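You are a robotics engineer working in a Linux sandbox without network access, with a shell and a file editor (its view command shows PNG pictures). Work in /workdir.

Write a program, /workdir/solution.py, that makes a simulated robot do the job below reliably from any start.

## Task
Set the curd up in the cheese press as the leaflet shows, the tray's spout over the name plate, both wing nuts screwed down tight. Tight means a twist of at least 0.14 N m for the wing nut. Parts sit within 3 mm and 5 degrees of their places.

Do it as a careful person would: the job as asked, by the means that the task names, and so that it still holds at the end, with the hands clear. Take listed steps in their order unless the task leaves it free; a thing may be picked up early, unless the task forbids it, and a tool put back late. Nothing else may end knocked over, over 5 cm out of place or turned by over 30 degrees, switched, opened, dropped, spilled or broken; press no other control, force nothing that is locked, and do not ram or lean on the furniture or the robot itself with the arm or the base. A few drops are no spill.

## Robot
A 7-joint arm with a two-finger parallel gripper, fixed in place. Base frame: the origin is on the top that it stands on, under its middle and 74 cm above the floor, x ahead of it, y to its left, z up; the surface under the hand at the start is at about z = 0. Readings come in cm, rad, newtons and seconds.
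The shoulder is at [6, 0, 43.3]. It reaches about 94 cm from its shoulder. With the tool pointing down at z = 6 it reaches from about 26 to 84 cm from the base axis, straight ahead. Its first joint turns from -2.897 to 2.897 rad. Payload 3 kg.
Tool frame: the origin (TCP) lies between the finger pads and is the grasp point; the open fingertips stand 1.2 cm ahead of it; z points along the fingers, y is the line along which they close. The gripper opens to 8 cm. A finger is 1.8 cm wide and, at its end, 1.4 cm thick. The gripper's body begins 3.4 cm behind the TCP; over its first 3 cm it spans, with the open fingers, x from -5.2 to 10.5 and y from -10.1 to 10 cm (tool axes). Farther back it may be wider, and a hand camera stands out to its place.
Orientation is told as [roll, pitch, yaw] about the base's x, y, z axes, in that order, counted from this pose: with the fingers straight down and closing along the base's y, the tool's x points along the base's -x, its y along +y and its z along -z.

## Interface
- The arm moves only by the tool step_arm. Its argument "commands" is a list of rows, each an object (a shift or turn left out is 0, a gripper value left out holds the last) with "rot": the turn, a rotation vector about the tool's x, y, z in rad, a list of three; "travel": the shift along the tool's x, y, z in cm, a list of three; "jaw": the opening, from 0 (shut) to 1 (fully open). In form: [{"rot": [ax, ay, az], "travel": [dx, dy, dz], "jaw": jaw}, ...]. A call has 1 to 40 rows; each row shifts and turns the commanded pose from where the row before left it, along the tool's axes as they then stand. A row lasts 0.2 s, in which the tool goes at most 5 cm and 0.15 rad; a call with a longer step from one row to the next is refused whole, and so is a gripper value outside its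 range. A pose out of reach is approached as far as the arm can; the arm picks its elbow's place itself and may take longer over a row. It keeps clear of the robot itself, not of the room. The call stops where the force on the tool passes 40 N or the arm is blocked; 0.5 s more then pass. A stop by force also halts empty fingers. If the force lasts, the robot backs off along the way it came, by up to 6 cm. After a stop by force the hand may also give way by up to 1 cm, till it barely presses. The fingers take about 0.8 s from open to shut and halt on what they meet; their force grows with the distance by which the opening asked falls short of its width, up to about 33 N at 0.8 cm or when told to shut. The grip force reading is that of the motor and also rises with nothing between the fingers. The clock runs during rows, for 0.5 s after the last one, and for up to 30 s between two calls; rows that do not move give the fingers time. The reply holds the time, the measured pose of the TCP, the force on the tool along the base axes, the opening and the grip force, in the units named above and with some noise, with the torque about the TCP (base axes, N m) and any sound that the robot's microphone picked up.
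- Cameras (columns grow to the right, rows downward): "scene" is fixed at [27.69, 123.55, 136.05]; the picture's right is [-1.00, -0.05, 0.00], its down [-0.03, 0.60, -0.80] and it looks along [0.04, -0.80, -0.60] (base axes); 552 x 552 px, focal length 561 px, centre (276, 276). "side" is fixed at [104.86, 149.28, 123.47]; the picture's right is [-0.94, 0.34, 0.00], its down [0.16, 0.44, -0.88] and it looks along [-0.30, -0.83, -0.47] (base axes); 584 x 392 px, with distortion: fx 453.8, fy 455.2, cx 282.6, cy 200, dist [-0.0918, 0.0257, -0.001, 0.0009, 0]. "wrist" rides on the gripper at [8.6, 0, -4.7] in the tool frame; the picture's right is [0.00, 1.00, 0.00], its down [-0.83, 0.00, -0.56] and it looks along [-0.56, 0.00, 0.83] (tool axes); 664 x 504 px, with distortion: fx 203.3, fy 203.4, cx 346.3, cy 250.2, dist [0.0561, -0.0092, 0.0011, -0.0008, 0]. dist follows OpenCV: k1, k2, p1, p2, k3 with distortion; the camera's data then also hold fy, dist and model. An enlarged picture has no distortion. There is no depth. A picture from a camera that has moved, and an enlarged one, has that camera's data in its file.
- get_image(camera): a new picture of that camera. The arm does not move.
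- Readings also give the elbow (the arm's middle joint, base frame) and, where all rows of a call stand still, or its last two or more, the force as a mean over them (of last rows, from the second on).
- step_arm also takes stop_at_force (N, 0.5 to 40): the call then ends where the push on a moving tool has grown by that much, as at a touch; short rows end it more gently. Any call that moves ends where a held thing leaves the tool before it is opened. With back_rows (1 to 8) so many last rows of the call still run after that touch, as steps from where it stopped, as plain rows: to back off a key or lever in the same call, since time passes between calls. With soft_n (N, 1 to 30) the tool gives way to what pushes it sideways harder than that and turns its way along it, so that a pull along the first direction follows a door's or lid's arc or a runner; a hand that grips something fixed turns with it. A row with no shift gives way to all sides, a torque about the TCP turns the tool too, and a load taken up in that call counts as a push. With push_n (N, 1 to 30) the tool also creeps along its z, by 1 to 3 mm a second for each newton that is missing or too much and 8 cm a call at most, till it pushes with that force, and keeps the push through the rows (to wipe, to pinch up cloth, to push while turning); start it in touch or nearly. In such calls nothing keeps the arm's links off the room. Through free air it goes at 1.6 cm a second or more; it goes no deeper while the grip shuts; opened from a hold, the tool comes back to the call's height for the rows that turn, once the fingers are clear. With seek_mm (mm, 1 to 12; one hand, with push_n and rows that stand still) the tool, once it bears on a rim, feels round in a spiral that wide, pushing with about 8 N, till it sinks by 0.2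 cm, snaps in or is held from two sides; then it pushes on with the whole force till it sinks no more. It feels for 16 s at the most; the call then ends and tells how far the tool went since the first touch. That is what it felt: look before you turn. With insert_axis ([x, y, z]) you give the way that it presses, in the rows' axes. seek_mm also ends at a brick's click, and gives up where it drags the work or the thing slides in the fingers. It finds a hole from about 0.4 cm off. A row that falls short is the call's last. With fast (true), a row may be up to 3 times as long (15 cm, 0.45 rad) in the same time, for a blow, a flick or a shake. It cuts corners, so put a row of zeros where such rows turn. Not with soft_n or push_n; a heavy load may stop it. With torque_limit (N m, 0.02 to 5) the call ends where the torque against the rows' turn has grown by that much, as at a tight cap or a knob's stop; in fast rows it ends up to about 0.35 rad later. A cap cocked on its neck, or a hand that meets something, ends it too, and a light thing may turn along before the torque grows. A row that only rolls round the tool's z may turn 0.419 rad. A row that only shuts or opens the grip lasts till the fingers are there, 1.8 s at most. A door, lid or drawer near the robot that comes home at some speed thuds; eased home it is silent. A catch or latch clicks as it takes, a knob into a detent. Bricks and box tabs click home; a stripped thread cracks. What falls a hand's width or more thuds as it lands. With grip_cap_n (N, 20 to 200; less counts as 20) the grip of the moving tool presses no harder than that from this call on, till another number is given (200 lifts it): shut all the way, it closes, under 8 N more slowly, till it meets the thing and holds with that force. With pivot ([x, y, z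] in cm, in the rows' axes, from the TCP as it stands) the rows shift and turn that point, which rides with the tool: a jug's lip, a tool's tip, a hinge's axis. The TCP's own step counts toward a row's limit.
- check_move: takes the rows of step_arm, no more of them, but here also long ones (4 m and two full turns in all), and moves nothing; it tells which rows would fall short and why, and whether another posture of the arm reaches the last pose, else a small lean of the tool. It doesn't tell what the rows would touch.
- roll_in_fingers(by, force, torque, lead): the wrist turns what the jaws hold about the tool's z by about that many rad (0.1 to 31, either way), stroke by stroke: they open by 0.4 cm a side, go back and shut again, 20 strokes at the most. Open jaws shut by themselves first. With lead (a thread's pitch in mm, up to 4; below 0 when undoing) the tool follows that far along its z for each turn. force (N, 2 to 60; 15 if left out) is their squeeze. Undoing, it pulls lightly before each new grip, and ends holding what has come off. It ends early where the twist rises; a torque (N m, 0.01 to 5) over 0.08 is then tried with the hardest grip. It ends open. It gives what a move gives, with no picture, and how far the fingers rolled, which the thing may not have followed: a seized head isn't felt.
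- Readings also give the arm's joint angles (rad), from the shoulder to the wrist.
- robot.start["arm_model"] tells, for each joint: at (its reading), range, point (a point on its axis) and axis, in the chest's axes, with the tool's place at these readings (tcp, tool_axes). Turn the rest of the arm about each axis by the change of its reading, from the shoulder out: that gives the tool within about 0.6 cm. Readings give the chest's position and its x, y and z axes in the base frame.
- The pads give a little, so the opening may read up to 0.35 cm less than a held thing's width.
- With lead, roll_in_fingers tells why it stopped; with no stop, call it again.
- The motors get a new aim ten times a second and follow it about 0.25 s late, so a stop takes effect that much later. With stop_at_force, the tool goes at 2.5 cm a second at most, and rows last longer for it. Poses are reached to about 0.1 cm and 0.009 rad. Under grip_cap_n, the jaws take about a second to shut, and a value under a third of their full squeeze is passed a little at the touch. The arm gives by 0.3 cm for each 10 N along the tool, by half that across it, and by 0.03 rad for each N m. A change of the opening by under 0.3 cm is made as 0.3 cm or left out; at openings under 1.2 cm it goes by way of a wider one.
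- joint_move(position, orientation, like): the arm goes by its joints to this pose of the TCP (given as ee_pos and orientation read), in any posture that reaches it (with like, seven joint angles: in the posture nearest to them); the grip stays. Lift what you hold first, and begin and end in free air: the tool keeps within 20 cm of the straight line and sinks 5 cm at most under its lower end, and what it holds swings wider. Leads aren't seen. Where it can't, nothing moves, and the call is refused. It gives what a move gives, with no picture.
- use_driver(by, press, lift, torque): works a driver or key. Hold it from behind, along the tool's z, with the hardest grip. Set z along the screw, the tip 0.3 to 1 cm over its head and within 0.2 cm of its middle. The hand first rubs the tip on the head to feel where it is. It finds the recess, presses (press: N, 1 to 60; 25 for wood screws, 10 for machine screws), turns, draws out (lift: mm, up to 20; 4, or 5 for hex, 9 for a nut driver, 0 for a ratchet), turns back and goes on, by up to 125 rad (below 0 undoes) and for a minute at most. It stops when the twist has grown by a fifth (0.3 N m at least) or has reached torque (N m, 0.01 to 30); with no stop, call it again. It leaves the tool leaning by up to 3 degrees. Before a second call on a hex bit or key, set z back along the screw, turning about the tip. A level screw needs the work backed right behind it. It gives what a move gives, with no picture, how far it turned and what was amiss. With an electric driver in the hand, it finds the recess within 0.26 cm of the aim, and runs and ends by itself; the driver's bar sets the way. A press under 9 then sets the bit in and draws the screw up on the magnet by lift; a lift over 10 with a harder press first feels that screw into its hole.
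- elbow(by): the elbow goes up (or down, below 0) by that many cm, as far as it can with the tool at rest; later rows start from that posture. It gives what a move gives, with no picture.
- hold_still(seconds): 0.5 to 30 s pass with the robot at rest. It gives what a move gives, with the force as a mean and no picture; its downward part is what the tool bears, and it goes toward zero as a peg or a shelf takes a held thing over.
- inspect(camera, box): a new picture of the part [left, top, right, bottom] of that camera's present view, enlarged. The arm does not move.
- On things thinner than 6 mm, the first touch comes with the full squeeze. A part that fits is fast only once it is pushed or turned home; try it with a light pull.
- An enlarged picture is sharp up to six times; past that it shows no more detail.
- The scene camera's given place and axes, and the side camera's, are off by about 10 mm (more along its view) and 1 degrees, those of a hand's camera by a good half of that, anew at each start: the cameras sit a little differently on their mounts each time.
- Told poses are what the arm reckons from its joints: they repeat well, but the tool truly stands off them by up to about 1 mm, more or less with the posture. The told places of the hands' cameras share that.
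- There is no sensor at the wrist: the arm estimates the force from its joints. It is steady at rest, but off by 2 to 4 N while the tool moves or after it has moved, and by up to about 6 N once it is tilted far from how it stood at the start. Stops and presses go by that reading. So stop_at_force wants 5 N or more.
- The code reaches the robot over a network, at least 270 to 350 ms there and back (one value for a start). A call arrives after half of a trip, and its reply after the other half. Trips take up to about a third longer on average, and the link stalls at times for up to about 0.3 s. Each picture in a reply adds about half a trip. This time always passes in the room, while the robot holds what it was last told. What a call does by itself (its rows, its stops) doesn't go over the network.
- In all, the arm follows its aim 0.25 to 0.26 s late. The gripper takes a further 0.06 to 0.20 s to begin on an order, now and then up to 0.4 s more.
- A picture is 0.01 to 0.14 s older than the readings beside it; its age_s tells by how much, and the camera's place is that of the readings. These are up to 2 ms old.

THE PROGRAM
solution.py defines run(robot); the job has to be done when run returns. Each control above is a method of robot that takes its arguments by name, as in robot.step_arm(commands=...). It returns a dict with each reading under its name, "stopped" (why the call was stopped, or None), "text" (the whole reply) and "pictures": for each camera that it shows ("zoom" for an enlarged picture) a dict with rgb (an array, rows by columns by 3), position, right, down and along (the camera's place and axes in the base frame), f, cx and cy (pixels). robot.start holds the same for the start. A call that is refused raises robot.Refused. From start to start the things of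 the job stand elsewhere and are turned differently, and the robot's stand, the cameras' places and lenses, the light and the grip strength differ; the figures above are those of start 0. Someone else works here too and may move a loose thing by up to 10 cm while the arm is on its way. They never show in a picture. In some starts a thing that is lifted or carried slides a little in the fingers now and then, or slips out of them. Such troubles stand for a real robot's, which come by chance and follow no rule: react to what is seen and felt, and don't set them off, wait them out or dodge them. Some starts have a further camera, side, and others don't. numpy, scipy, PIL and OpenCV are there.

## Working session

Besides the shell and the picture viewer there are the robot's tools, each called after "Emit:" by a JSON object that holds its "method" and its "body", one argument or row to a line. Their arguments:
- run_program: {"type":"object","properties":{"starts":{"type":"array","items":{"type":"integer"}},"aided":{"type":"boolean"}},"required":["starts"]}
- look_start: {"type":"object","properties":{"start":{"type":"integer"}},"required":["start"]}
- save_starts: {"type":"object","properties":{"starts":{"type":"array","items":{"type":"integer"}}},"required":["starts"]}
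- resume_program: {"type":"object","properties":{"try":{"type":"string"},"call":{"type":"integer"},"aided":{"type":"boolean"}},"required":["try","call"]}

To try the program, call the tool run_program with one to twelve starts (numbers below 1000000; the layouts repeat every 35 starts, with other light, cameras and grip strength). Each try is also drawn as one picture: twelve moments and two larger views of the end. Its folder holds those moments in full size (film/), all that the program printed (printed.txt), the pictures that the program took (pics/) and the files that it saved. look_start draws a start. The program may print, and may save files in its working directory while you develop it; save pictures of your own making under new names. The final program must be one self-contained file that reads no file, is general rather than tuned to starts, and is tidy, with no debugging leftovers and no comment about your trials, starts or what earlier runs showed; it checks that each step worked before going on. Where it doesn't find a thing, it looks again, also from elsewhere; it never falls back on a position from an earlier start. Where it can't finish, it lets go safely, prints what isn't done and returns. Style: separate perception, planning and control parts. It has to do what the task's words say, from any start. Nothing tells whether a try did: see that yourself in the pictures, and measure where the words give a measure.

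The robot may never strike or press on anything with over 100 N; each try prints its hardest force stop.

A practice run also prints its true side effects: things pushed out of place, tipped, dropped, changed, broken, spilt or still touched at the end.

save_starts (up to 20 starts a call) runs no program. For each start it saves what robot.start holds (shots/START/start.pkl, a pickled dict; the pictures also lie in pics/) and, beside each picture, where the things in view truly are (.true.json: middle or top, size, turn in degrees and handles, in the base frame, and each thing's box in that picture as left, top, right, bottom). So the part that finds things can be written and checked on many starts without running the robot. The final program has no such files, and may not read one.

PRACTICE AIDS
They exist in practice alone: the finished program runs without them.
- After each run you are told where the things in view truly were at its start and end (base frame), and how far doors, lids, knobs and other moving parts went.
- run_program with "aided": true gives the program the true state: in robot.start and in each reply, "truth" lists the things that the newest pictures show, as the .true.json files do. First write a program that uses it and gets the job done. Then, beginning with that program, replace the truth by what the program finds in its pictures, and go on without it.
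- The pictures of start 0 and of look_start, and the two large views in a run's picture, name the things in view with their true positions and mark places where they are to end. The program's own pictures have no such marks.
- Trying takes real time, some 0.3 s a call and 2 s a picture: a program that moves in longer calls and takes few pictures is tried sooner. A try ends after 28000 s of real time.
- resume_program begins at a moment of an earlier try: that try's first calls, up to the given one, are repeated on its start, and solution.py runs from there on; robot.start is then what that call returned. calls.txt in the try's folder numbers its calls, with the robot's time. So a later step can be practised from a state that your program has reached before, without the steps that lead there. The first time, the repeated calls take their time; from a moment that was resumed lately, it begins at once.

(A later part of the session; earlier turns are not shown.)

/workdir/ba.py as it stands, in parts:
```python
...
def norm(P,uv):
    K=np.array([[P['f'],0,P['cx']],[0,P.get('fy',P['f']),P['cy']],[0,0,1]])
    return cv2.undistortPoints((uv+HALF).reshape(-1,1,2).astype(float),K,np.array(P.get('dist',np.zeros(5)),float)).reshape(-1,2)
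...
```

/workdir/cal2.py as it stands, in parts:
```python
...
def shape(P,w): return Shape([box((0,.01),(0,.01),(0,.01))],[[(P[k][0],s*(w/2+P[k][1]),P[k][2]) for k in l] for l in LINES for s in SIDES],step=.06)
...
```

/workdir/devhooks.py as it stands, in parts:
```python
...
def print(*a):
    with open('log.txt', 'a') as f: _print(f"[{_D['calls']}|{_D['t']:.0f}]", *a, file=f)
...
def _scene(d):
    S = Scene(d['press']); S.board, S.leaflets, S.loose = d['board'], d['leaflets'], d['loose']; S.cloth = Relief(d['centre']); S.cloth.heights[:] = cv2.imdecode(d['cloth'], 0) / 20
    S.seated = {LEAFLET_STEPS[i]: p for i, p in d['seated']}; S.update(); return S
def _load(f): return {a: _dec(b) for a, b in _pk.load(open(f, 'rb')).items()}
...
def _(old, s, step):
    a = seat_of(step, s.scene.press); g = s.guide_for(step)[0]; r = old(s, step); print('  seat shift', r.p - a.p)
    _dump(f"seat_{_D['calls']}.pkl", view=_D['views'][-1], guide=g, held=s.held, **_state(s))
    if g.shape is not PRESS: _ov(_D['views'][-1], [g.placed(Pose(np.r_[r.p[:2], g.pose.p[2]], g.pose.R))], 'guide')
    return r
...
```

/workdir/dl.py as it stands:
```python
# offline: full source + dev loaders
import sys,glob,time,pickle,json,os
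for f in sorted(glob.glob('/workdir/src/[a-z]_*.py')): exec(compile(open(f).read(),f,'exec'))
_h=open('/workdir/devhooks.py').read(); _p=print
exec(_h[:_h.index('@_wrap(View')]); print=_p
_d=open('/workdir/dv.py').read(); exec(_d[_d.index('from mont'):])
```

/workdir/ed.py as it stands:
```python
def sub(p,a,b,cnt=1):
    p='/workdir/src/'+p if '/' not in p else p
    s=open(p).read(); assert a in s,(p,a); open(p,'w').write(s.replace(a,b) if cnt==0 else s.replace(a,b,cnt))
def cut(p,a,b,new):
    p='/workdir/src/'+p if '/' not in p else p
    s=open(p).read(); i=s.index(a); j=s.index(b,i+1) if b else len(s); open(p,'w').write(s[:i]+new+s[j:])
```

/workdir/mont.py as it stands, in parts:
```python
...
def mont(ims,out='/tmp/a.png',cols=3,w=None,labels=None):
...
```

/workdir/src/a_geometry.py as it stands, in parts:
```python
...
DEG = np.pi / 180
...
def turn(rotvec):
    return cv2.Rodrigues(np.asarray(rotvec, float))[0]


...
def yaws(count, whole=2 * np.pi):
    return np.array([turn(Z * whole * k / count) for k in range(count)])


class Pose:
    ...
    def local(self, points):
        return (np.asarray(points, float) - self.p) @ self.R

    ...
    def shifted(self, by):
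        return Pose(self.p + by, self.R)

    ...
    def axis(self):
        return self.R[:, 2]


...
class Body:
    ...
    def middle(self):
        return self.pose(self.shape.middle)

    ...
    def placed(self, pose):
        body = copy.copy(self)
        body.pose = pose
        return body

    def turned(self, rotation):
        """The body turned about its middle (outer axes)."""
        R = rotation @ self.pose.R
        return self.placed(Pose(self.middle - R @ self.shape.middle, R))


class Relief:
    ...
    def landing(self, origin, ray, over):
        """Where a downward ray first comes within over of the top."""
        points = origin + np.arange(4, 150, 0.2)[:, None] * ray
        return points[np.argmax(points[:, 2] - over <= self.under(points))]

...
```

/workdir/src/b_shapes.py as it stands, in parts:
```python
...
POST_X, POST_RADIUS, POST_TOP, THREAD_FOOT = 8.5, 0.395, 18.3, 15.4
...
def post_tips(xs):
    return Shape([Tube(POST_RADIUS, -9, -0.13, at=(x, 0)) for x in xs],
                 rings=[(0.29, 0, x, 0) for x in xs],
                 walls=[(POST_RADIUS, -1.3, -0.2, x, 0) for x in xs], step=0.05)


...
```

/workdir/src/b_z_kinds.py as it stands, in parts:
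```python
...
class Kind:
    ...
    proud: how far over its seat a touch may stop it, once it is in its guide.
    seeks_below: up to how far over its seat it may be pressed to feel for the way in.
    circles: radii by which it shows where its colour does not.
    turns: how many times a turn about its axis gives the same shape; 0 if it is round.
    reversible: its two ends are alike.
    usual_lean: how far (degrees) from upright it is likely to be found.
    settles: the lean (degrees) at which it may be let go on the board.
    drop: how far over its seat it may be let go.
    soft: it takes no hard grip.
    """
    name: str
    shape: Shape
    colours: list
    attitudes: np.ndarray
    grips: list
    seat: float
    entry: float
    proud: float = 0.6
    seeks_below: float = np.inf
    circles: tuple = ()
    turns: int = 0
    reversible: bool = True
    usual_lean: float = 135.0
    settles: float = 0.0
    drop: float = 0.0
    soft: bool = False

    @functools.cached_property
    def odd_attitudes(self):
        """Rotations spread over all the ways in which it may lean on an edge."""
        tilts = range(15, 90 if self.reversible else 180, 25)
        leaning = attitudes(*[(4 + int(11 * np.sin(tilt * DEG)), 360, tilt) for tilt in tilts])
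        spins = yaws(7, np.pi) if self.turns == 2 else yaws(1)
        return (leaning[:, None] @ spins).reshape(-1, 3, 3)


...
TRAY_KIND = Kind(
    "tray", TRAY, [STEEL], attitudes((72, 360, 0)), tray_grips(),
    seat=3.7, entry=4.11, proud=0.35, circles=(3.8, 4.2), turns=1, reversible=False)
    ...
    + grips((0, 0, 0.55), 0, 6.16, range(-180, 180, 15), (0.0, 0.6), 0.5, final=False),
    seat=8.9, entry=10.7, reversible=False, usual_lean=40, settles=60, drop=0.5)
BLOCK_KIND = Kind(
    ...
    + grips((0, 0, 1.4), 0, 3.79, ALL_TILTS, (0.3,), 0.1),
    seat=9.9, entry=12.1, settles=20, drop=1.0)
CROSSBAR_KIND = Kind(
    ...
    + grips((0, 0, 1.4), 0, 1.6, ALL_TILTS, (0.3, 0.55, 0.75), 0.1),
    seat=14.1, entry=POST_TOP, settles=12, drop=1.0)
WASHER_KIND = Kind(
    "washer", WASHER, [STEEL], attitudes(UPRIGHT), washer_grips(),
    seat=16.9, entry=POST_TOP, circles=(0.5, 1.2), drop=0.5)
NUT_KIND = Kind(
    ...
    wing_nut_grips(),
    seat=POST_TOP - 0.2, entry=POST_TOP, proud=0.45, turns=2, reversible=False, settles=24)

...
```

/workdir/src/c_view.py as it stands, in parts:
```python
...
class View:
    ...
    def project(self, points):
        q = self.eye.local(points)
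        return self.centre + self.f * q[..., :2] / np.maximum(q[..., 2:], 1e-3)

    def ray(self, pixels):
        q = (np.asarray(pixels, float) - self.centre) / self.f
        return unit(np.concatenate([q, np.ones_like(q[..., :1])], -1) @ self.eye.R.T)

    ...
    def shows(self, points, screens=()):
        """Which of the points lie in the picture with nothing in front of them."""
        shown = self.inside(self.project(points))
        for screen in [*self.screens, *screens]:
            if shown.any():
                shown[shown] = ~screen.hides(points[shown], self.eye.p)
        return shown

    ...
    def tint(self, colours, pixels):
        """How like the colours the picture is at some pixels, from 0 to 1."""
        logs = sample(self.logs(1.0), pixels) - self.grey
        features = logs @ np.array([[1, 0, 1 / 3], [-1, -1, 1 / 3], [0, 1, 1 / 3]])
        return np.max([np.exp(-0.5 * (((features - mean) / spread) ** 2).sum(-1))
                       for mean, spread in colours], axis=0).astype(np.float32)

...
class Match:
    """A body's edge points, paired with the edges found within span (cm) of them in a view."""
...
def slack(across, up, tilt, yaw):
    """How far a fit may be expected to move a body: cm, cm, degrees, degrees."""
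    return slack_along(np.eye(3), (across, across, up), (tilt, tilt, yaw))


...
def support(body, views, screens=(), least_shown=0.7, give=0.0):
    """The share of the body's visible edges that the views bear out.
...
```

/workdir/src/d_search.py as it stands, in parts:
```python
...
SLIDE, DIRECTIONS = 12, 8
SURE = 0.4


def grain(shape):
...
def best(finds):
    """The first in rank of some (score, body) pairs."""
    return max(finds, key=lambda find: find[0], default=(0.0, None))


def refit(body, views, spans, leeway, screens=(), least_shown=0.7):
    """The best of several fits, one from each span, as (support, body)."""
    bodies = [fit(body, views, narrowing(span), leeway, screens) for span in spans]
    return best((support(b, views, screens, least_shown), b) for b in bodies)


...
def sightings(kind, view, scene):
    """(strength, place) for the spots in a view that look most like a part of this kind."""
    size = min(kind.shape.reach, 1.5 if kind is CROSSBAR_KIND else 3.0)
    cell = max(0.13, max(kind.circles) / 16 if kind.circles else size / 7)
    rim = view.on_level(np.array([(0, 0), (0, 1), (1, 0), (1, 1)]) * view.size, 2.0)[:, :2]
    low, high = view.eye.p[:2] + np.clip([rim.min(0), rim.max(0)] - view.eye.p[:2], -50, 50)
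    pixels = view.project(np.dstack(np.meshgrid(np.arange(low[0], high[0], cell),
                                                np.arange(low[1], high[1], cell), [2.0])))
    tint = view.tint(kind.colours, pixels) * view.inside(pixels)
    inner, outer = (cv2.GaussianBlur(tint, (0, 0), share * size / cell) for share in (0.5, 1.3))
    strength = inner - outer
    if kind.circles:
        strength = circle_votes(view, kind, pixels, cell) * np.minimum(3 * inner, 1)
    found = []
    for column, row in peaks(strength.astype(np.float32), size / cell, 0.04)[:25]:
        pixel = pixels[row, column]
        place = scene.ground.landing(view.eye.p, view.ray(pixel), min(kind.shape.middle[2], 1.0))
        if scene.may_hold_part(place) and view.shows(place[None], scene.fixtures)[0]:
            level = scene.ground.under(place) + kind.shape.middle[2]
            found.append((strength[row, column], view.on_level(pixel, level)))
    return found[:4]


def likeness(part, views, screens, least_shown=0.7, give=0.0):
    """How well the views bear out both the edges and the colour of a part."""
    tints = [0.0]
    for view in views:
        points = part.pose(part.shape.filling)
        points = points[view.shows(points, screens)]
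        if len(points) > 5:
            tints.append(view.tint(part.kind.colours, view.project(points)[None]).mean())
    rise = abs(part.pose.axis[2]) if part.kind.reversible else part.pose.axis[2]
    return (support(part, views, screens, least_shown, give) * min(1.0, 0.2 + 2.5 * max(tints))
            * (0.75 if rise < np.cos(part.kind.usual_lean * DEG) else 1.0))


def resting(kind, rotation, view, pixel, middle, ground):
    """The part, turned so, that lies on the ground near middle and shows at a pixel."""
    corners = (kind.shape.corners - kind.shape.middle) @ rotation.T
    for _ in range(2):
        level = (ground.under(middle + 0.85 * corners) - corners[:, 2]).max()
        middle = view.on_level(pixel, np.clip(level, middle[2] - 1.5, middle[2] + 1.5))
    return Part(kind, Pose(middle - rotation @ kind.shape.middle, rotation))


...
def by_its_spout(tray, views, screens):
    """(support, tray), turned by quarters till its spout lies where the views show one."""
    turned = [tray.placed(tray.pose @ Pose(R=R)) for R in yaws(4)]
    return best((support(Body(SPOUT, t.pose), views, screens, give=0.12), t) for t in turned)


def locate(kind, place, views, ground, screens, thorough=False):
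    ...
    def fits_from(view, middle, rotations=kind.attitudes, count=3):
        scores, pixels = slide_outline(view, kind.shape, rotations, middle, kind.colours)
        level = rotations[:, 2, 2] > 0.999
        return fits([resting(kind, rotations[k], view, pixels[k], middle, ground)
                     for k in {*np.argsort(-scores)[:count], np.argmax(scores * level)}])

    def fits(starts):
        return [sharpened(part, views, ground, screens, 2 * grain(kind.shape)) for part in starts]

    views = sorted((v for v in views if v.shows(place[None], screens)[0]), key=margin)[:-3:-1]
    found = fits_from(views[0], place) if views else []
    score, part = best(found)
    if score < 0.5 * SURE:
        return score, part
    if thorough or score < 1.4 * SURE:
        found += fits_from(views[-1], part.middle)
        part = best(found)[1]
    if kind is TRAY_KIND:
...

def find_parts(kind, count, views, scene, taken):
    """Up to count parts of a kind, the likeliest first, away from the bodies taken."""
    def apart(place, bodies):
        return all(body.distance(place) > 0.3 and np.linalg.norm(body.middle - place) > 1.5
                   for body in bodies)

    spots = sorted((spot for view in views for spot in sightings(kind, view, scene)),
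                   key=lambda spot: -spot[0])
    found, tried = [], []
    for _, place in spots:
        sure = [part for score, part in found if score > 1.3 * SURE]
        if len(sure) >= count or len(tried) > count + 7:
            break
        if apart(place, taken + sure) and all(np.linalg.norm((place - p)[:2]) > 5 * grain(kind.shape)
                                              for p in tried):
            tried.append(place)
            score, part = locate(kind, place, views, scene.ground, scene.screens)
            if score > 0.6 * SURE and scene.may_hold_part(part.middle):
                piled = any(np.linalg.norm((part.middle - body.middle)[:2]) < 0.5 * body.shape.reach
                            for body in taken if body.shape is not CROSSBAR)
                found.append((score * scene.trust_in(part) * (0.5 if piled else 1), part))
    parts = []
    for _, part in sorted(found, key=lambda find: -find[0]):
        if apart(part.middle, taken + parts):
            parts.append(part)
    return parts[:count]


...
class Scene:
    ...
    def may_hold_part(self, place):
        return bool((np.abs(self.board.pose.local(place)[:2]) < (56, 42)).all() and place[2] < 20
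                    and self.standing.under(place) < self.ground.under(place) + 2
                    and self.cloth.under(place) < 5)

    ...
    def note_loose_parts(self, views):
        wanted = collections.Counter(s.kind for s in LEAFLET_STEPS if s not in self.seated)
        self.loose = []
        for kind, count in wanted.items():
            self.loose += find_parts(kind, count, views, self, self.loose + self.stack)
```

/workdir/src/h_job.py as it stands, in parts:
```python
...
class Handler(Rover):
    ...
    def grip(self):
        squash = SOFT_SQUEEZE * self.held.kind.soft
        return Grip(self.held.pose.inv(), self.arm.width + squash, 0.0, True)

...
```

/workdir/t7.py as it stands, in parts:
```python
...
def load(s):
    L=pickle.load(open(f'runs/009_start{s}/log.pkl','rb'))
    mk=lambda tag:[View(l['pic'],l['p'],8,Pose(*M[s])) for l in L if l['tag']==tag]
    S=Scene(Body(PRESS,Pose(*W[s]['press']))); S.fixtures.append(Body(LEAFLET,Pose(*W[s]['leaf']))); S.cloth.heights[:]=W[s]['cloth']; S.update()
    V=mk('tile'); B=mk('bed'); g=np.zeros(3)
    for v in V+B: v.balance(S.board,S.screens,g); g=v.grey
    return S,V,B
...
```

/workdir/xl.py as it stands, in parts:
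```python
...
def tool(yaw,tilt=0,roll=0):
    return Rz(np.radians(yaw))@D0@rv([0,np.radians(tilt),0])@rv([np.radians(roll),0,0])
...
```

```bash
cd /workdir; python3 - <<'EOF'
from ed import *
cut('src/d_search.py','''    views = sorted((v for v in views if v.shows(place[None], screens)[0])''','''def find_parts(''','''    def doubtful(below):
        return 0.35 * SURE < best(found)[0] < below * SURE

    views = sorted((v for v in views if v.shows(place[None], screens)[0]), key=margin)[:-3:-1]
    found = fits_from(views[0], place) if views else []
    if doubtful(np.inf if thorough else 1.4):
        found += fits_from(views[-1], best(found)[1].middle)
    for view in views:
        if kind.tumbles and doubtful(1.7 if thorough else 1.0):
            found += fits_from(view, best(found)[1].middle, kind.odd_attitudes, 6)
    if doubtful(np.inf) and kind is TRAY_KIND:
        return best(fits([by_its_spout(best(found)[1], views, screens)[1]]))
    if doubtful(np.inf) and thorough:
        found += fits([best(found)[1].turned(turn(R[0] * 10 * DEG)) for R in yaws(4)])
    return best(found)


''')
cut('src/d_search.py','''def likeness(''','''def resting(''','''def likeness(part, views, screens, least_shown=0.7, give=0.0):
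    """How well the views bear out both the edges and the colour of a part."""
    kind = part.kind

    def tints(points_for):
        shown = [(view, points_for(view)) for view in views]
        shown = [(view, points[view.shows(points, screens)]) for view, points in shown]
        return [view.tint(kind.colours, view.project(points)[None]).mean()
                for view, points in shown if len(points) > 5] or [0.0]

    score = support(part, views, screens, least_shown, give)
    score *= min(1.0, 0.2 + 2.5 * max(tints(lambda view: part.pose(kind.shape.filling))))
    if kind.stands_out:
        halo = tints(lambda view: part.middle + (kind.shape.reach + 0.4) * HALO @ view.eye.R.T)
        score *= max(0.5, 1 - 3 * np.mean(halo))
    rise = abs(part.pose.axis[2]) if kind.reversible else part.pose.axis[2]
    return score * (0.75 if rise < np.cos(kind.usual_lean * DEG) else 1.0)


''')
sub('src/d_search.py','''SURE = 0.4
''','''SURE = 0.4
HALO = yaws(24)[:, 0]
''')
sub('src/b_z_kinds.py','''    soft: it takes no hard grip.
''','''    soft: it takes no hard grip.
    tumbles: it may come to rest leaning on an edge in any way.
    stands_out: a wide patch of its colour is something else, such as a cloth.
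''')
sub('src/b_z_kinds.py','''    soft: bool = False
''','''    soft: bool = False
    tumbles: bool = False
    stands_out: bool = False
''')
sub('src/b_z_kinds.py','''seat=14.1, entry=POST_TOP, settles=12, drop=1.0)''','''seat=14.1, entry=POST_TOP, settles=12, drop=1.0, tumbles=True)''')
sub('src/b_z_kinds.py','''seat=16.9, entry=POST_TOP, circles=(0.5, 1.2), drop=0.5)''','''seat=16.9, entry=POST_TOP, circles=(0.5, 1.2), usual_lean=20, drop=0.5, tumbles=True)''')
sub('src/b_z_kinds.py','''proud=0.45, turns=2, reversible=False, settles=24)''','''proud=0.45, turns=2, reversible=False, settles=24,
    tumbles=True, stands_out=True)''')
sub('src/b_z_kinds.py','''seat=9.9, entry=12.1, settles=20, drop=1.0)''','''seat=9.9, entry=12.1, settles=20, drop=1.0, tumbles=True)''')
sub('src/b_z_kinds.py','''usual_lean=40, settles=60, drop=0.5)''','''usual_lean=40, settles=60, drop=0.5, tumbles=True)''')
EOF
cat > t25.py <<'EOF'
# redo saved surveys: t25.py glob...
exec(open('/workdir/dl.py').read())
for f in sorted(sum([glob.glob('runs/'+a) for a in sys.argv[1:]],[])):
    d=_load(f); S=_scene(d); old=list(S.loose); B=S.press.pose; t=time.process_time()
    S.note_loose_parts(d['views'])
    def only(a,b): return [f"{p.kind.name[:3]}{B.local(p.middle)[:2].round()}{likeness(p,d['views'],S.screens,0.3):.2f}" for p in a if not any(q.kind is p.kind and np.linalg.norm(p.middle-q.middle)<1.5 for q in b)]
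    print(f[5:],len(S.loose),'lost',only(old,S.loose),'new',only(S.loose,old),f'{time.process_time()-t:.0f}s',flush=True)
EOF
(OMP_NUM_THREADS=1 python3 t25.py "044_start72/survey_[5-9]??.pkl" "044_start76/survey_[6-9]??.pkl" "038_start97/survey_5*.pkl" > /tmp/o1 &  OMP_NUM_THREADS=1 python3 t25.py "044_*/survey_??.pkl" "038_*/survey_2?.pkl" > /tmp/o2; wait); cat /tmp/o1 /tmp/o2
```

```text
038_start97/survey_533.pkl 1 lost ['win[10. 22.]0.14'] new ['win[35. -7.]0.45'] 5s
038_start97/survey_570.pkl 1 lost ['win[ 8. 21.]0.11'] new ['win[35. -7.]0.53'] 4s
044_start72/survey_559.pkl 1 lost ['win[ 8. 22.]0.16'] new ['win[34. -7.]0.37'] 5s
044_start72/survey_591.pkl 1 lost ['win[ 9. 30.]0.16'] new ['win[35. -7.]0.42'] 5s
044_start72/survey_625.pkl 1 lost [] new ['win[34. -7.]0.34'] 5s
044_start72/survey_647.pkl 1 lost ['win[12. 29.]0.09'] new ['win[34. -7.]0.41'] 4s
044_start72/survey_680.pkl 1 lost [] new [] 3s
044_start72/survey_724.pkl 1 lost [] new [] 5s
044_start72/survey_765.pkl 1 lost [] new [] 1s
044_start72/survey_796.pkl 1 lost ['win[ 9. 28.]0.17'] new ['win[34. -8.]0.40'] 4s
044_start72/survey_829.pkl 1 lost ['win[19. 34.]0.14'] new ['win[34. -8.]0.29'] 10s
044_start72/survey_861.pkl 1 lost ['win[-7.  1.]0.22'] new ['win[34. -8.]0.34'] 6s
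044_start72/survey_889.pkl 1 lost [] new [] 2s
044_start72/survey_922.pkl 1 lost ['win[ 8. 21.]0.14'] new ['win[34. -8.]0.35'] 8s
044_start72/survey_948.pkl 1 lost ['win[25. 31.]0.19'] new ['win[34. -8.]0.33'] 10s
044_start76/survey_662.pkl 1 lost [] new [] 4s
044_start76/survey_692.pkl 1 lost [] new [] 5s
044_start76/survey_723.pkl 0 lost ['win[10. 27.]0.16'] new [] 10s
044_start76/survey_753.pkl 1 lost [] new [] 7s
044_start76/survey_781.pkl 1 lost ['win[-7.  1.]0.30'] new ['win[35. 13.]0.30'] 3s
044_start76/survey_813.pkl 1 lost ['win[ 8. 29.]0.13'] new ['win[35. 13.]0.31'] 5s
044_start76/survey_846.pkl 1 lost [] new [] 5s
044_start76/survey_876.pkl 1 lost [] new [] 3s
044_start76/survey_906.pkl 1 lost ['win[ 9. 20.]0.14'] new ['win[35. 13.]0.31'] 4s
044_start76/survey_935.pkl 1 lost ['win[ 8. 24.]0.13'] new ['win[35. 13.]0.26'] 4s
044_start76/survey_963.pkl 1 lost [] new [] 5s
044_start76/survey_995.pkl 1 lost ['win[ 8. 24.]0.18'] new ['win[35. 13.]0.35'] 6s
038_start100/survey_21.pkl 12 lost [] new [] 7s
038_start101/survey_21.pkl 12 lost [] new [] 8s
038_start102/survey_21.pkl 12 lost [] new [] 7s
038_start103/survey_21.pkl 12 lost [] new [] 9s
038_start104/survey_21.pkl 12 lost [] new [] 8s
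038_start70/survey_21.pkl 12 lost [] new [] 8s
038_start96/survey_21.pkl 12 lost [] new [] 8s
038_start97/survey_21.pkl 12 lost ['win[23. 32.]0.14'] new ['win[35. -7.]0.42'] 12s
038_start98/survey_21.pkl 12 lost [] new [] 9s
038_start99/survey_21.pkl 12 lost [] new [] 14s
044_start71/survey_21.pkl 12 lost [] new [] 11s
044_start72/survey_21.pkl 12 lost [] new [] 9s
044_start73/survey_21.pkl 12 lost [] new [] 6s
044_start74/survey_21.pkl 12 lost [] new [] 7s
044_start74/survey_58.pkl 12 lost [] new [] 8s
044_start75/survey_21.pkl 12 lost [] new [] 8s
044_start76/survey_24.pkl 12 lost [] new [] 15s
044_start77/survey_21.pkl 12 lost [] new [] 12s
044_start78/survey_21.pkl 12 lost [] new [] 12s
044_start79/survey_21.pkl 12 lost [] new [] 12s
044_start80/survey_21.pkl 12 lost [] new [] 13s
044_start80/survey_88.pkl 11 lost [] new [] 6s
044_start81/survey_21.pkl 12 lost [] new [] 11s
044_start82/survey_21.pkl 12 lost [] new [] 11s
```

```bash
cd /workdir; python3 - <<'EOF'
from ed import *
sub('src/d_search.py','''        place = scene.ground.landing(view.eye.p, view.ray(pixel), min(kind.shape.middle[2], 1.0))
        if scene.may_hold_part(place) and view.shows(place[None], scene.fixtures)[0]:
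''','''        place = scene.ground.landing(view.eye.p, view.ray(pixel), min(kind.shape.middle[2], 1.0))
        seated = any(np.linalg.norm(np.cross(view.ray(pixel), part.middle - view.eye.p)) < size
                     for part in scene.stack if part.kind is kind)
        if not seated and scene.may_hold_part(place) and view.shows(place[None], scene.fixtures)[0]:
''')
EOF
for r in runs/031_* runs/038_* runs/044_*; do awk '/STEP crossbar/{f=1} /STEP spring/{f=0} f' $r/log.txt | grep "hand\|seat shift\|SEEK\|lower\|seat check\|Setback" | head -14 | sed 's/^\[[0-9|]*\] *//; s/  */ /g; s/\[ /[/g; s/ rot \[/ r[/; s/ w [0-9.]*//; s/seat shift/SH/; s/ drop.*//; s/time.*//; s/seat check crossbar/CK/; s/hand /h/' | tr '\n' '|' | cut -c1-330 | sed "s#^#${r#runs/0??_start} #"; done
```

```text
61 h0.68 d [-0.03 0.01 0.15] r[-0.3 -0.2 0. ]|h0.64 d [-0.03 -0. 0.02] r[-0. -0.1 0. ]|SH [-0.11 0.04 0. ]|h0.64 d [0.01 -0. -0. ] r[0.2 0. 0.1]|lower True [0.01 0.03 -0.06]|CK: 0.74 off [-0.11 -0.02 -0.09] tilt 0.2 ok|
62 h0.56 d [-0.02 0.04 0.08] r[-0.2 0.4 -0.2]|h0.33 d [0.04 0.01 0.04] r[0.1 1. -0. ]|SH [-0.09 -0.02 0. ]|h0.39 d [0.01 0.04 0.1 ] r[-0.5 0.7 -0.2]|lower True [0.03 0.03 0.04]|CK: 0.58 off [-0.11 0.09 -0.11] tilt 0.5 ok|
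64 h0.38 d [0.08 0.09 1.19] r[1.8 1.6 0.1]|h0.43 d [0.02 -0.08 -0.04] r[1.7 0.9 0.1]|h0.49 d [-0.01 0.02 0.05] r[-0.1 -0.1 0.1]|h0.46 d [0. 0.03 0.01] r[-0.1 0.1 -0.1]|SH [-0.14 -0.11 0. ]|h0.49 d [0.01 0.01 -0.02] r[-0.1 -0.5 -0.1]|lower True [0.01 0.05 -0.11]|CK: 0.62 off [-0.12 -0.11 -0.2 ] tilt 5.6 ok|
65 h0.55 d [-0.05 0.03 0.15] r[-0.2 -0.5 0.2]|h0.60 d [0.02 -0.01 0.05] r[0.1 -0.3 0.1]|SH [-0.02 -0.07 0. ]|h0.60 d [0. -0. 0.] r[0.2 -0. -0. ]|lower True [0.08 -0.03 -0.14]|CK: 0.74 off [0.06 -0.07 -0.17] tilt 0.3 ok|
66 h0.56 d [0.04 0.02 0.07] r[-0.5 0. -0.3]|h0.53 d [-0.01 -0.03 0.06] r[-0.1 0.8 0.2]|SH [-0.1 0. 0. ]|h0.55 d [0. 0. 0.03] r[-0.3 0.1 0.1]|lower True [0.06 0.02 -0.01]|CK: 0.66 off [-0.08 0.01 -0.07] tilt 0.6 ok|
67 h0.68 d [0.08 -0.01 0.08] r[-0.1 1. 0.2]|h0.61 d [-0. 0.01 0.02] r[-0. 0.2 -0.1]|SH [-0.06 -0.05 0. ]|h0.61 d [0. 0. -0.] r[-0.1 -0.1 -0. ]|lower True [-0.01 -0.03 -0.06]|CK: 0.67 off [-0.09 -0.05 -0.07] tilt 0.8 ok|
68 h0.65 d [0.07 0. 0.16] r[0.4 0.1 -0.3]|h0.60 d [-0. 0. -0.] r[0. 0.1 0. ]|SH [-0.08 0.02 0. ]|h0.59 d [0.03 0. 0.06] r[0. -0.5 0.1]|lower True [-0.03 0.02 -0.07]|CK: 0.72 off [-0.15 0.08 -0.05] tilt 0.9 ok|
69 h0.63 d [-0. -0. 0.15] r[0.1 0. 0.2]|h0.55 d [-0.01 0.02 0.02] r[-0.1 -0.1 -0.1]|SH [-0.04 -0.06 0. ]|h0.56 d [0.02 0.01 -0.04] r[0. 0.2 0.1]|lower True [0.01 0.03 -0.05]|CK: 0.56 off [-0.09 -0.06 -0.05] tilt 0.4 ok|
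89 h0.62 d [-0. 0.02 0.03] r[-0.2 -0.2 0.1]|h0.56 d [-0.01 0.02 -0.02] r[-0.1 -0. -0.1]|SH [-0.09 -0.1 0. ]|h0.57 d [0. 0. -0.01] r[-0. 0. 0.]|lower True [0.08 -0.03 -0.07]|CK: 0.63 off [-0.05 -0.1 -0.05] tilt 0.7 ok|
100 h0.66 d [0.07 0. 0.13] r[-0.1 -0.5 0.2]|h0.62 d [0.01 0.02 0.03] r[-0.2 -0.2 -0.2]|SH [-0.12 0.05 0. ]|h0.62 d [-0. 0.01 -0.01] r[-0.1 0.1 -0. ]|lower True [0.01 -0.02 -0.02]|CK: 0.67 off [-0.04 -0.02 -0.02] tilt 4.9 ok|
101 h0.60 d [-0.01 0. 0.15] r[-0.2 -0. 0.2]|h0.56 d [0. 0.01 0.05] r[-0.2 0.1 -0.1]|SH [-0.03 -0.01 0. ]|h0.56 d [-0.01 0. 0.03] r[-0.1 0.5 0.1]|lower True [-0.01 0.01 -0.03]|CK: 0.64 off [0.11 0.04 0.08] tilt 5.3 ok|
102 Setback with the crossbar: the crossbar has gone from under the hand|h0.68 d [0.01 -0.04 0.11] r[0.8 0.1 -0.3]|h0.62 d [0.01 -0.02 0.01] r[0.3 -0.2 0.1]|h0.57 d [0.01 0.01 0.11] r[-0.5 0.1 -0.5]|h0.65 d [0. -0. 0.] r[-0.3 -0. 0. ]|SH [-0.03 0. 0. ]|h0.62 d [-0. 0.02 -0.01] r[-0.3 0. -0. ]|lower True [-0.02 0.06 -0.11]|CK: 0.71 o
103 h0.62 d [0.06 -0.01 0.03] r[0.1 0. 0.2]|h0.60 d [0. 0.01 0.06] r[-0.2 0.4 -0. ]|SH [-0.05 -0.04 0. ]|h0.61 d [0. 0.01 0.04] r[0. 0.1 0. ]|lower True [0. 0. -0.12]|CK: 0.65 off [-0.04 -0.07 -0.13] tilt 0.3 ok|
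104 h0.64 d [0.06 -0.01 0.1 ] r[0.6 -0. -0. ]|h0.59 d [0.01 0.01 0.02] r[0. -0.2 -0. ]|SH [-0.08 0.12 0. ]|h0.57 d [0. 0. 0.01] r[0.1 -0.1 -0. ]|lower True [0.03 0. -0.08]|CK: 0.70 off [-0.09 0.13 -0.09] tilt 0.7 ok|
70 h0.60 d [0.02 0.02 0.11] r[0.1 0.3 -0.2]|h0.47 d [-0. 0.01 -0.02] r[0.1 0. -0.1]|SH [-0.1 0.01 0. ]|h0.46 d [0. 0. 0.02] r[0.2 -0.1 0.1]|lower True [0.03 0.03 -0.11]|CK: 0.62 off [0. 0.05 -0.09] tilt 0.2 ok|
96 h0.53 d [0.03 0.02 0.15] r[-0.2 -0.3 -0.2]|h0.49 d [-0.01 -0.01 0.06] r[-0. -0.5 -0.1]|SH [-0.15 0.08 0. ]|h0.51 d [0.01 -0. 0.03] r[0.2 -0.1 0.1]|lower True [0.08 -0.04 -0.01]|CK: 0.67 off [-0.13 -0.01 -0.12] tilt 0.9 ok|
97 h0.63 d [0.03 0.02 0.14] r[-0.4 0.2 -0.3]|h0.62 d [0.01 0.02 0.03] r[0.4 0.2 -0.2]|SH [-0.03 0.01 0. ]|h0.64 d [-0. -0. 0.01] r[0.1 0. 0. ]|lower True [0.06 -0.08 -0.02]|CK: 0.58 off [0.06 0.04 0.04] tilt 1.0 ok|
98 Setback with the crossbar: the crossbar was not lifted|h0.57 d [0.01 0.01 0.07] r[-0.2 0.2 -0.1]|h0.60 d [0.06 -0.01 0.01] r[-0.1 0.4 0.1]|SH [0.03 -0.01 0. ]|h0.60 d [0.01 -0. 0.03] r[0.1 0.1 0. ]|lower True [0.04 0.04 -0.04]|CK: 0.69 off [0.03 0.03 -0.03] tilt 0.4 ok|
99 h0.48 d [-0.02 -0.02 0.07] r[-0.8 0.2 0. ]|h0.55 d [0.01 -0. 0.04] r[-1. -0. 0.]|h0.46 d [0.08 0.03 0.08] r[0.1 -1. -0.1]|h0.50 d [0.05 -0.02 0.35] r[0.2 0.8 -0. ]|SH [-0.07 0.01 0. ]|h0.51 d [0. -0. -0.04] r[0. -0.3 0. ]|SH [-0.04 0. 0. ]|h0.51 d [0.01 -0. 0.01] r[0.1 -0.4 -0. ]|lower True [-0.03 -0.06 -0.12]|CK: 0.66 off [-0.0
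71 h0.59 d [0.05 0. 0.11] r[0.2 -0.5 0.2]|h0.53 d [-0.01 -0.03 -0.02] r[0.2 -0. 0.2]|SH [-0.02 0.13 0. ]|h0.55 d [0.04 0.01 0.06] r[0.1 -1. 0. ]|lower True [0.07 -0.1 0.5 ]|CK: 0.73 off [-0.06 0.06 -0.18] tilt 1.0 ok|
72 h0.50 d [0.05 0.01 0.08] r[-0.1 -0.1 0.2]|h0.53 d [0.02 0.01 0.06] r[0. -0.3 -0.1]|SH [-0.08 -0.01 0. ]|h0.55 d [0.01 0.01 0.01] r[0.1 -0.1 -0.1]|lower True [-0.04 -0.01 -0.1 ]|CK: 0.60 off [-0.12 -0.07 -0.03] tilt 0.3 ok|
73 h0.60 d [0.03 0.01 0.03] r[-0.1 -0.5 -0. ]|h0.46 d [0.06 0.01 0.1 ] r[0.1 0.2 -0.1]|SH [-0.11 -0.01 0. ]|h0.50 d [0.05 0.02 0.05] r[0.1 -0.4 -0.1]|lower True [-0. 0.02 -0.09]|CK: 0.55 off [-0.07 -0.05 -0.01] tilt 0.9 ok|
74 h0.33 d [0.02 -0.01 -0.22] r[-0. -3.7 0.3]|h0.38 d [0.03 0.01 -0.03] r[0.2 0.4 -0.1]|SH [-0.08 -0.13 0. ]|h0.44 d [0.01 0.02 -0.19] r[-0.1 -2.1 -0.1]|lower False [0.05 0.02 5.02]|h0.57 d [-0.07 -0.06 0.29] r[-0.1 7.9 0.5]|SH [-0.09 -0.01 0. ]|h0.64 d [-0.01 0. -0.07] r[-0. -0.7 -0.1]|SH [-0.05 -0. 0. ]|h0.62 d [0. 0. 0.] r[-0.1 
75 h0.61 d [-0.04 0.02 0.09] r[-0.5 -0.2 0. ]|h0.50 d [-0. 0.02 -0.01] r[-0.2 0.1 -0.1]|SH [-0.11 -0.02 0. ]|h0.47 d [-0.01 0.01 -0.02] r[0.1 0.1 -0. ]|lower True [-0. 0.06 0.01]|CK: 0.63 off [-0.11 0.04 -0.14] tilt 0.7 ok|
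76 h0.50 d [-0.04 -0. 0.12] r[-0.2 -1.2 0. ]|Setback with the crossbar: the part has slipped from the fingers|h0.68 d [0. 0.01 0.19] r[-0.5 -0.4 -0.5]|h0.72 d [-0.07 -0.01 0.05] r[0.1 -0. 0.1]|SH [-0.19 0. 0. ]|h0.73 d [-0.09 -0. 0.01] r[-0.3 0.3 0. ]|lower True [0.13 -0.04 -0.12]|CK: 0.62 off [-0.13 -0.05 0.01] tilt 1.1 ok|
77 h0.70 d [-0.08 -0.01 0.09] r[-0.2 0.1 0.1]|h0.45 d [0.19 0.02 1.17] r[0.2 10.3 -0.2]|h0.50 d [0.05 0.02 0.11] r[-0.3 -0.1 -0.3]|h0.57 d [0.01 -0.02 0.46] r[0.5 -0.8 0. ]|SH [-0.05 0.03 0. ]|h0.59 d [-0.03 -0. -0. ] r[0. 0. 0.]|SH [-0.09 0. 0. ]|h0.59 d [-0.03 -0. 0.01] r[0.1 -0.6 0. ]|lower True [0.03 0.05 0.33]|CK: 0.65 off [-0
78 h0.58 d [0.03 -0. 0.18] r[-0.2 -0.3 -0.1]|h0.48 d [0.02 0. 0.07] r[-0.1 0.5 -0.1]|SH [-0.12 0.02 0. ]|h0.48 d [0.02 0. 0.06] r[-0. 0.4 0. ]|lower True [0.04 0.02 -0.04]|CK: 0.57 off [-0.13 0.07 -0.06] tilt 0.8 ok|
79 h0.58 d [0.01 0.05 0.09] r[-0.5 0.4 0.2]|h0.57 d [0.01 -0. 0.04] r[0.6 -0.1 -0. ]|h0.47 d [0.01 0. 0.09] r[0. -1.8 -0.2]|h0.54 d [0.03 0. 0.27] r[-0. 0.5 -0.3]|SH [-0.11 0. 0. ]|h0.49 d [-0. 0.01 -0.01] r[-0. 0.1 -0. ]|lower True [0.02 -0.04 -0.08]|CK: 0.71 off [-0.05 0.04 -0.12] tilt 1.0 ok|
80 h0.47 d [0.01 -0.01 0.49] r[0.1 -0.2 0. ]|h0.51 d [-0.02 0.03 -0.11] r[-0.6 0.7 0.1]|SH [-0.31 -0.03 0. ]|h0.52 d [-0.01 -0. -0.03] r[-0.1 0.4 -0. ]|SEEK [0.09 -0.03 -0.32] |SEEK [-0.2 -0.02 0. ] |lower False [0.09 -0.16 3.46]|Setback with the crossbar: the part has slipped from the fingers|CK: 0.22 off [0.08 0.06 1.26] tilt 1.3
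81 h0.55 d [0.02 0.03 0.08] r[-0.5 -0.1 -0. ]|h0.50 d [-0.01 -0. -0.01] r[-0.2 0.1 0.1]|SH [-0.04 -0.05 0. ]|h0.55 d [0.06 0.02 0.04] r[-0.1 -0.4 -0.1]|lower True [0.04 0.04 -0.05]|CK: 0.61 off [0.07 -0.04 -0.07] tilt 0.5 ok|
82 h0.68 d [-0.04 0.03 0.14] r[-0.1 -0. 0. ]|h0.67 d [-0.03 0. -0. ] r[0.2 0.3 0.1]|h0.55 d [0.03 0.01 0.05] r[0.2 -0.2 0.3]|h0.48 d [0.01 0.03 0.02] r[-0.2 -0.1 -0.2]|SH [0. -0. 0.]|h0.44 d [0. 0. 0.] r[0.1 -0. -0. ]|lower True [-0.03 -0.05 -0.09]|CK: 0.65 off [-0.03 -0.05 -0.3 ] tilt 5.4 ok|
```

```bash
cd /workdir; cat > t26.py <<'EOF'
exec(open('/workdir/dl.py').read())
for f in sorted(glob.glob('runs/044_start*/seat_*.pkl')+glob.glob('runs/038_start*/seat_*.pkl')):
    if os.path.getsize(f)<1000: continue
    raw=pickle.load(open(f,'rb'))
    if raw['guide'][1]!='POST_PAIR': continue
    d=_load(f); S=_scene(d); view=d['view']; guide=d['guide']; held=d['held']
    scr=[held.placed(view.tool@held.pose)]+S.stack; out=[]
    for sh in [0*X]+[0.2*R[0] for R in yaws(6)]:
        sc,b=refit(guide.placed(guide.pose.shifted(sh)),[view],(0.4,0.15),slack(0.2,0.015,0.1,0.15),scr,0.15)
        out.append((round(float(sc),2),*[round(float(x),2) for x in (guide.pose.local(b.pose.p))[:2]]))
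    m=Match(view,guide,0.08,scr); n=(m.points[:,0]>0).sum(),(m.points[:,0]<0).sum()
    print(f[9:-4],int(n[0]),int(n[1]),out[0],max(out),min(out))
    if '80/' in f:
        print(out); v=view
        sc,b=max((refit(guide.placed(guide.pose.shifted(sh)),[view],(0.4,0.15),slack(0.2,0.015,0.1,0.15),scr,0.15) for sh in [0*X]+[0.2*R[0] for R in yaws(6)]),key=lambda x:x[0])
        ims=[]
        for bb in (guide,b):
            u=v.project(guide.pose([8.5,0,0])); u2=v.project(guide.pose([-8.5,0,0])); u=u if u[1]<u2[1] else u2
            x0,y0=int(u[0])-30,int(u[1])-30
            im=cv2.resize(v.rgb[y0:y0+60,x0:x0+90],None,fx=8,fy=8,interpolation=cv2.INTER_CUBIC)
            mm=Match(v,bb,0.08,scr)
            for q in v.project(bb.pose(mm.points)): cv2.circle(im,(int((q[0]-x0+.5)*8),int((q[1]-y0+.5)*8)),2,(255,0,255),-1)
            ims.append(im)
        mont(ims,cols=2)
EOF
OMP_NUM_THREADS=1 python3 t26.py
```

```text
start100/seat_248 80 0 (0.6, -0.05, -0.12) (0.6, -0.05, -0.12) (0.1, -0.15, 0.11)
start101/seat_243 80 0 (0.68, 0.01, -0.03) (0.68, 0.01, -0.03) (0.22, 0.12, 0.2)
start102/seat_278 80 0 (0.74, -0.0, -0.03) (0.74, -0.0, -0.03) (0.11, 0.22, 0.1)
start103/seat_241 80 0 (0.7, 0.06, -0.01) (0.7, 0.06, -0.0) (0.15, -0.29, -0.04)
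start104/seat_329 80 9 (0.75, -0.02, -0.15) (0.75, -0.02, -0.15) (0.08, 0.19, 0.13)
start70/seat_209 79 1 (0.52, 0.06, -0.07) (0.52, 0.06, -0.06) (0.07, 0.21, 0.05)
start96/seat_202 80 0 (0.32, -0.01, 0.17) (0.7, 0.06, -0.16) (0.11, -0.26, -0.06)
start97/seat_213 0 80 (0.59, -0.02, -0.03) (0.59, -0.02, -0.03) (0.25, 0.04, -0.17)
start98/seat_278 80 0 (0.54, 0.01, 0.03) (0.54, 0.01, 0.03) (0.15, 0.23, 0.08)
start99/seat_237 80 11 (0.66, -0.01, -0.07) (0.66, -0.01, -0.07) (0.21, 0.19, -0.17)
start99/seat_239 80 22 (0.64, -0.0, -0.04) (0.64, -0.0, -0.04) (0.36, 0.19, -0.2)
start71/seat_215 80 0 (0.73, -0.07, -0.11) (0.73, -0.07, -0.11) (0.05, 0.19, 0.02)
start72/seat_251 80 0 (0.65, 0.07, -0.04) (0.65, 0.07, -0.04) (0.13, -0.28, -0.05)
start73/seat_216 80 0 (0.6, 0.01, -0.1) (0.6, 0.01, -0.1) (0.11, 0.22, 0.05)
start74/seat_238 72 35 (0.49, 0.07, 0.04) (0.5, 0.15, 0.04) (0.22, -0.14, 0.11)
start74/seat_249 72 41 (0.46, 0.0, -0.05) (0.48, 0.07, -0.05) (0.24, -0.19, 0.28)
start74/seat_251 76 38 (0.46, 0.04, -0.03) (0.47, 0.04, -0.03) (0.18, -0.09, -0.15)
start75/seat_210 80 0 (0.62, 0.01, -0.11) (0.62, 0.01, -0.11) (0.09, 0.2, 0.07)
start76/seat_312 0 32 (0.55, 0.02, -0.03) (0.82, -0.0, -0.2) (0.34, -0.17, 0.05)
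start77/seat_238 80 0 (0.69, 0.02, -0.05) (0.69, 0.02, -0.05) (0.12, 0.22, 0.06)
start77/seat_240 80 0 (0.71, 0.07, -0.05) (0.71, 0.07, -0.05) (0.19, -0.22, -0.16)
start78/seat_605 80 0 (0.49, -0.01, 0.0) (0.5, -0.03, -0.13) (0.09, 0.22, 0.11)
start79/seat_274 80 0 (0.45, -0.03, -0.12) (0.71, 0.07, -0.08) (0.23, -0.24, -0.2)
start80/seat_242 80 0 (0.59, 0.04, -0.27) (0.59, 0.04, -0.27) (0.22, 0.23, -0.14)
[(0.59, 0.04, -0.27), (0.41, -0.01, -0.01), (0.43, 0.04, -0.0), (0.22, 0.23, -0.14), (0.59, 0.04, -0.31), (0.39, -0.07, -0.11), (0.4, -0.07, 0.13)]
start81/seat_214 80 0 (0.54, 0.05, -0.04) (0.54, 0.05, -0.04) (0.18, 0.16, -0.14)
start82/seat_263 79 18 (0.59, -0.0, 0.0) (0.6, -0.0, 0.0) (0.27, 0.14, -0.04)
```

View /tmp/a.png

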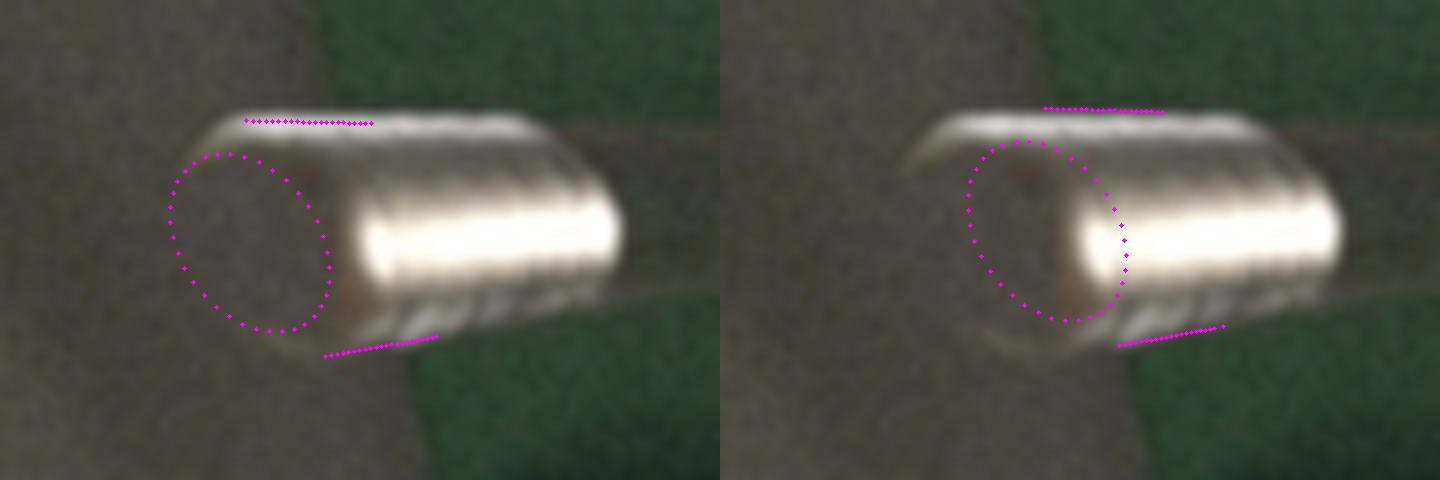

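```bash
cd /workdir; python3 - <<'EOF'
from ed import *
sub('src/b_shapes.py','''                 rings=[(0.29, 0, x, 0) for x in xs],
                 walls=[(POST_RADIUS, -1.3, -0.2, x, 0) for x in xs], step=0.05)''','''                 rings=[(r, z, x, 0) for x in xs
                        for r, z in ((0.29, 0), (POST_RADIUS, THREAD_FOOT - POST_TOP))],
                 walls=[(POST_RADIUS, -1.3, -0.2, x, 0) for x in xs], step=0.05)''')
EOF
OMP_NUM_THREADS=1 python3 t26.py
```

```text
start100/seat_248 108 0 (0.52, -0.02, -0.12) (0.54, -0.05, -0.12) (0.06, 0.16, -0.1)
start101/seat_243 108 0 (0.59, 0.01, -0.03) (0.59, 0.01, -0.03) (0.1, -0.2, 0.01)
start102/seat_278 108 0 (0.63, -0.0, -0.03) (0.63, -0.0, -0.03) (0.12, 0.22, 0.08)
start103/seat_241 108 17 (0.6, 0.06, -0.01) (0.61, 0.06, -0.0) (0.13, -0.23, -0.13)
start104/seat_329 108 18 (0.67, -0.02, -0.15) (0.67, -0.02, -0.15) (0.1, 0.17, 0.13)
start70/seat_209 107 7 (0.5, 0.01, -0.04) (0.5, 0.06, -0.03) (0.1, 0.17, 0.13)
start96/seat_202 109 0 (0.58, 0.06, -0.09) (0.62, 0.06, -0.14) (0.07, -0.21, -0.06)
start97/seat_213 0 108 (0.49, 0.04, 0.06) (0.49, 0.04, 0.06) (0.21, -0.04, 0.15)
start98/seat_278 108 0 (0.57, 0.01, 0.05) (0.57, 0.01, 0.05) (0.16, 0.22, 0.08)
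start99/seat_237 108 16 (0.65, -0.03, -0.05) (0.65, -0.03, -0.05) (0.07, 0.13, 0.16)
start99/seat_239 108 29 (0.68, -0.01, -0.11) (0.68, -0.01, -0.11) (0.26, 0.19, -0.21)
start71/seat_215 108 0 (0.65, -0.08, -0.1) (0.65, -0.08, -0.1) (0.07, 0.15, 0.08)
start72/seat_251 108 0 (0.61, 0.07, -0.02) (0.61, 0.07, -0.02) (0.12, -0.28, -0.04)
start73/seat_216 108 0 (0.59, 0.02, -0.07) (0.59, 0.02, -0.07) (0.11, 0.21, 0.1)
start74/seat_238 100 39 (0.48, 0.05, 0.05) (0.52, 0.15, 0.04) (0.17, -0.14, 0.11)
start74/seat_249 100 46 (0.53, 0.07, -0.04) (0.53, 0.07, -0.04) (0.29, -0.03, 0.24)
start74/seat_251 104 38 (0.51, 0.03, -0.02) (0.52, 0.04, -0.02) (0.2, -0.13, -0.06)
start75/seat_210 108 0 (0.56, 0.01, -0.06) (0.56, 0.01, -0.06) (0.11, 0.19, 0.14)
start76/seat_312 18 55 (0.52, 0.03, -0.04) (0.52, 0.09, -0.07) (0.29, -0.08, -0.18)
start77/seat_238 108 0 (0.63, 0.02, -0.0) (0.65, 0.02, -0.05) (0.13, 0.21, 0.06)
start77/seat_240 108 0 (0.63, 0.07, -0.05) (0.63, 0.07, -0.05) (0.23, -0.22, -0.16)
start78/seat_605 108 0 (0.5, -0.01, -0.0) (0.5, -0.01, -0.0) (0.1, 0.2, 0.16)
start79/seat_274 108 0 (0.65, 0.07, -0.04) (0.65, 0.07, -0.04) (0.23, -0.24, -0.21)
start80/seat_242 108 0 (0.48, -0.01, 0.0) (0.52, 0.04, -0.31) (0.2, 0.22, -0.12)
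[(0.48, -0.01, 0.0), (0.48, -0.01, 0.01), (0.49, 0.04, 0.0), (0.2, 0.22, -0.12), (0.52, 0.04, -0.31), (0.38, -0.07, -0.02), (0.41, -0.07, 0.08)]
start81/seat_214 108 0 (0.5, 0.05, 0.04) (0.5, 0.05, 0.04) (0.12, -0.1, 0.02)
start82/seat_263 108 30 (0.57, -0.0, 0.01) (0.58, -0.0, 0.01) (0.27, 0.14, -0.04)
```

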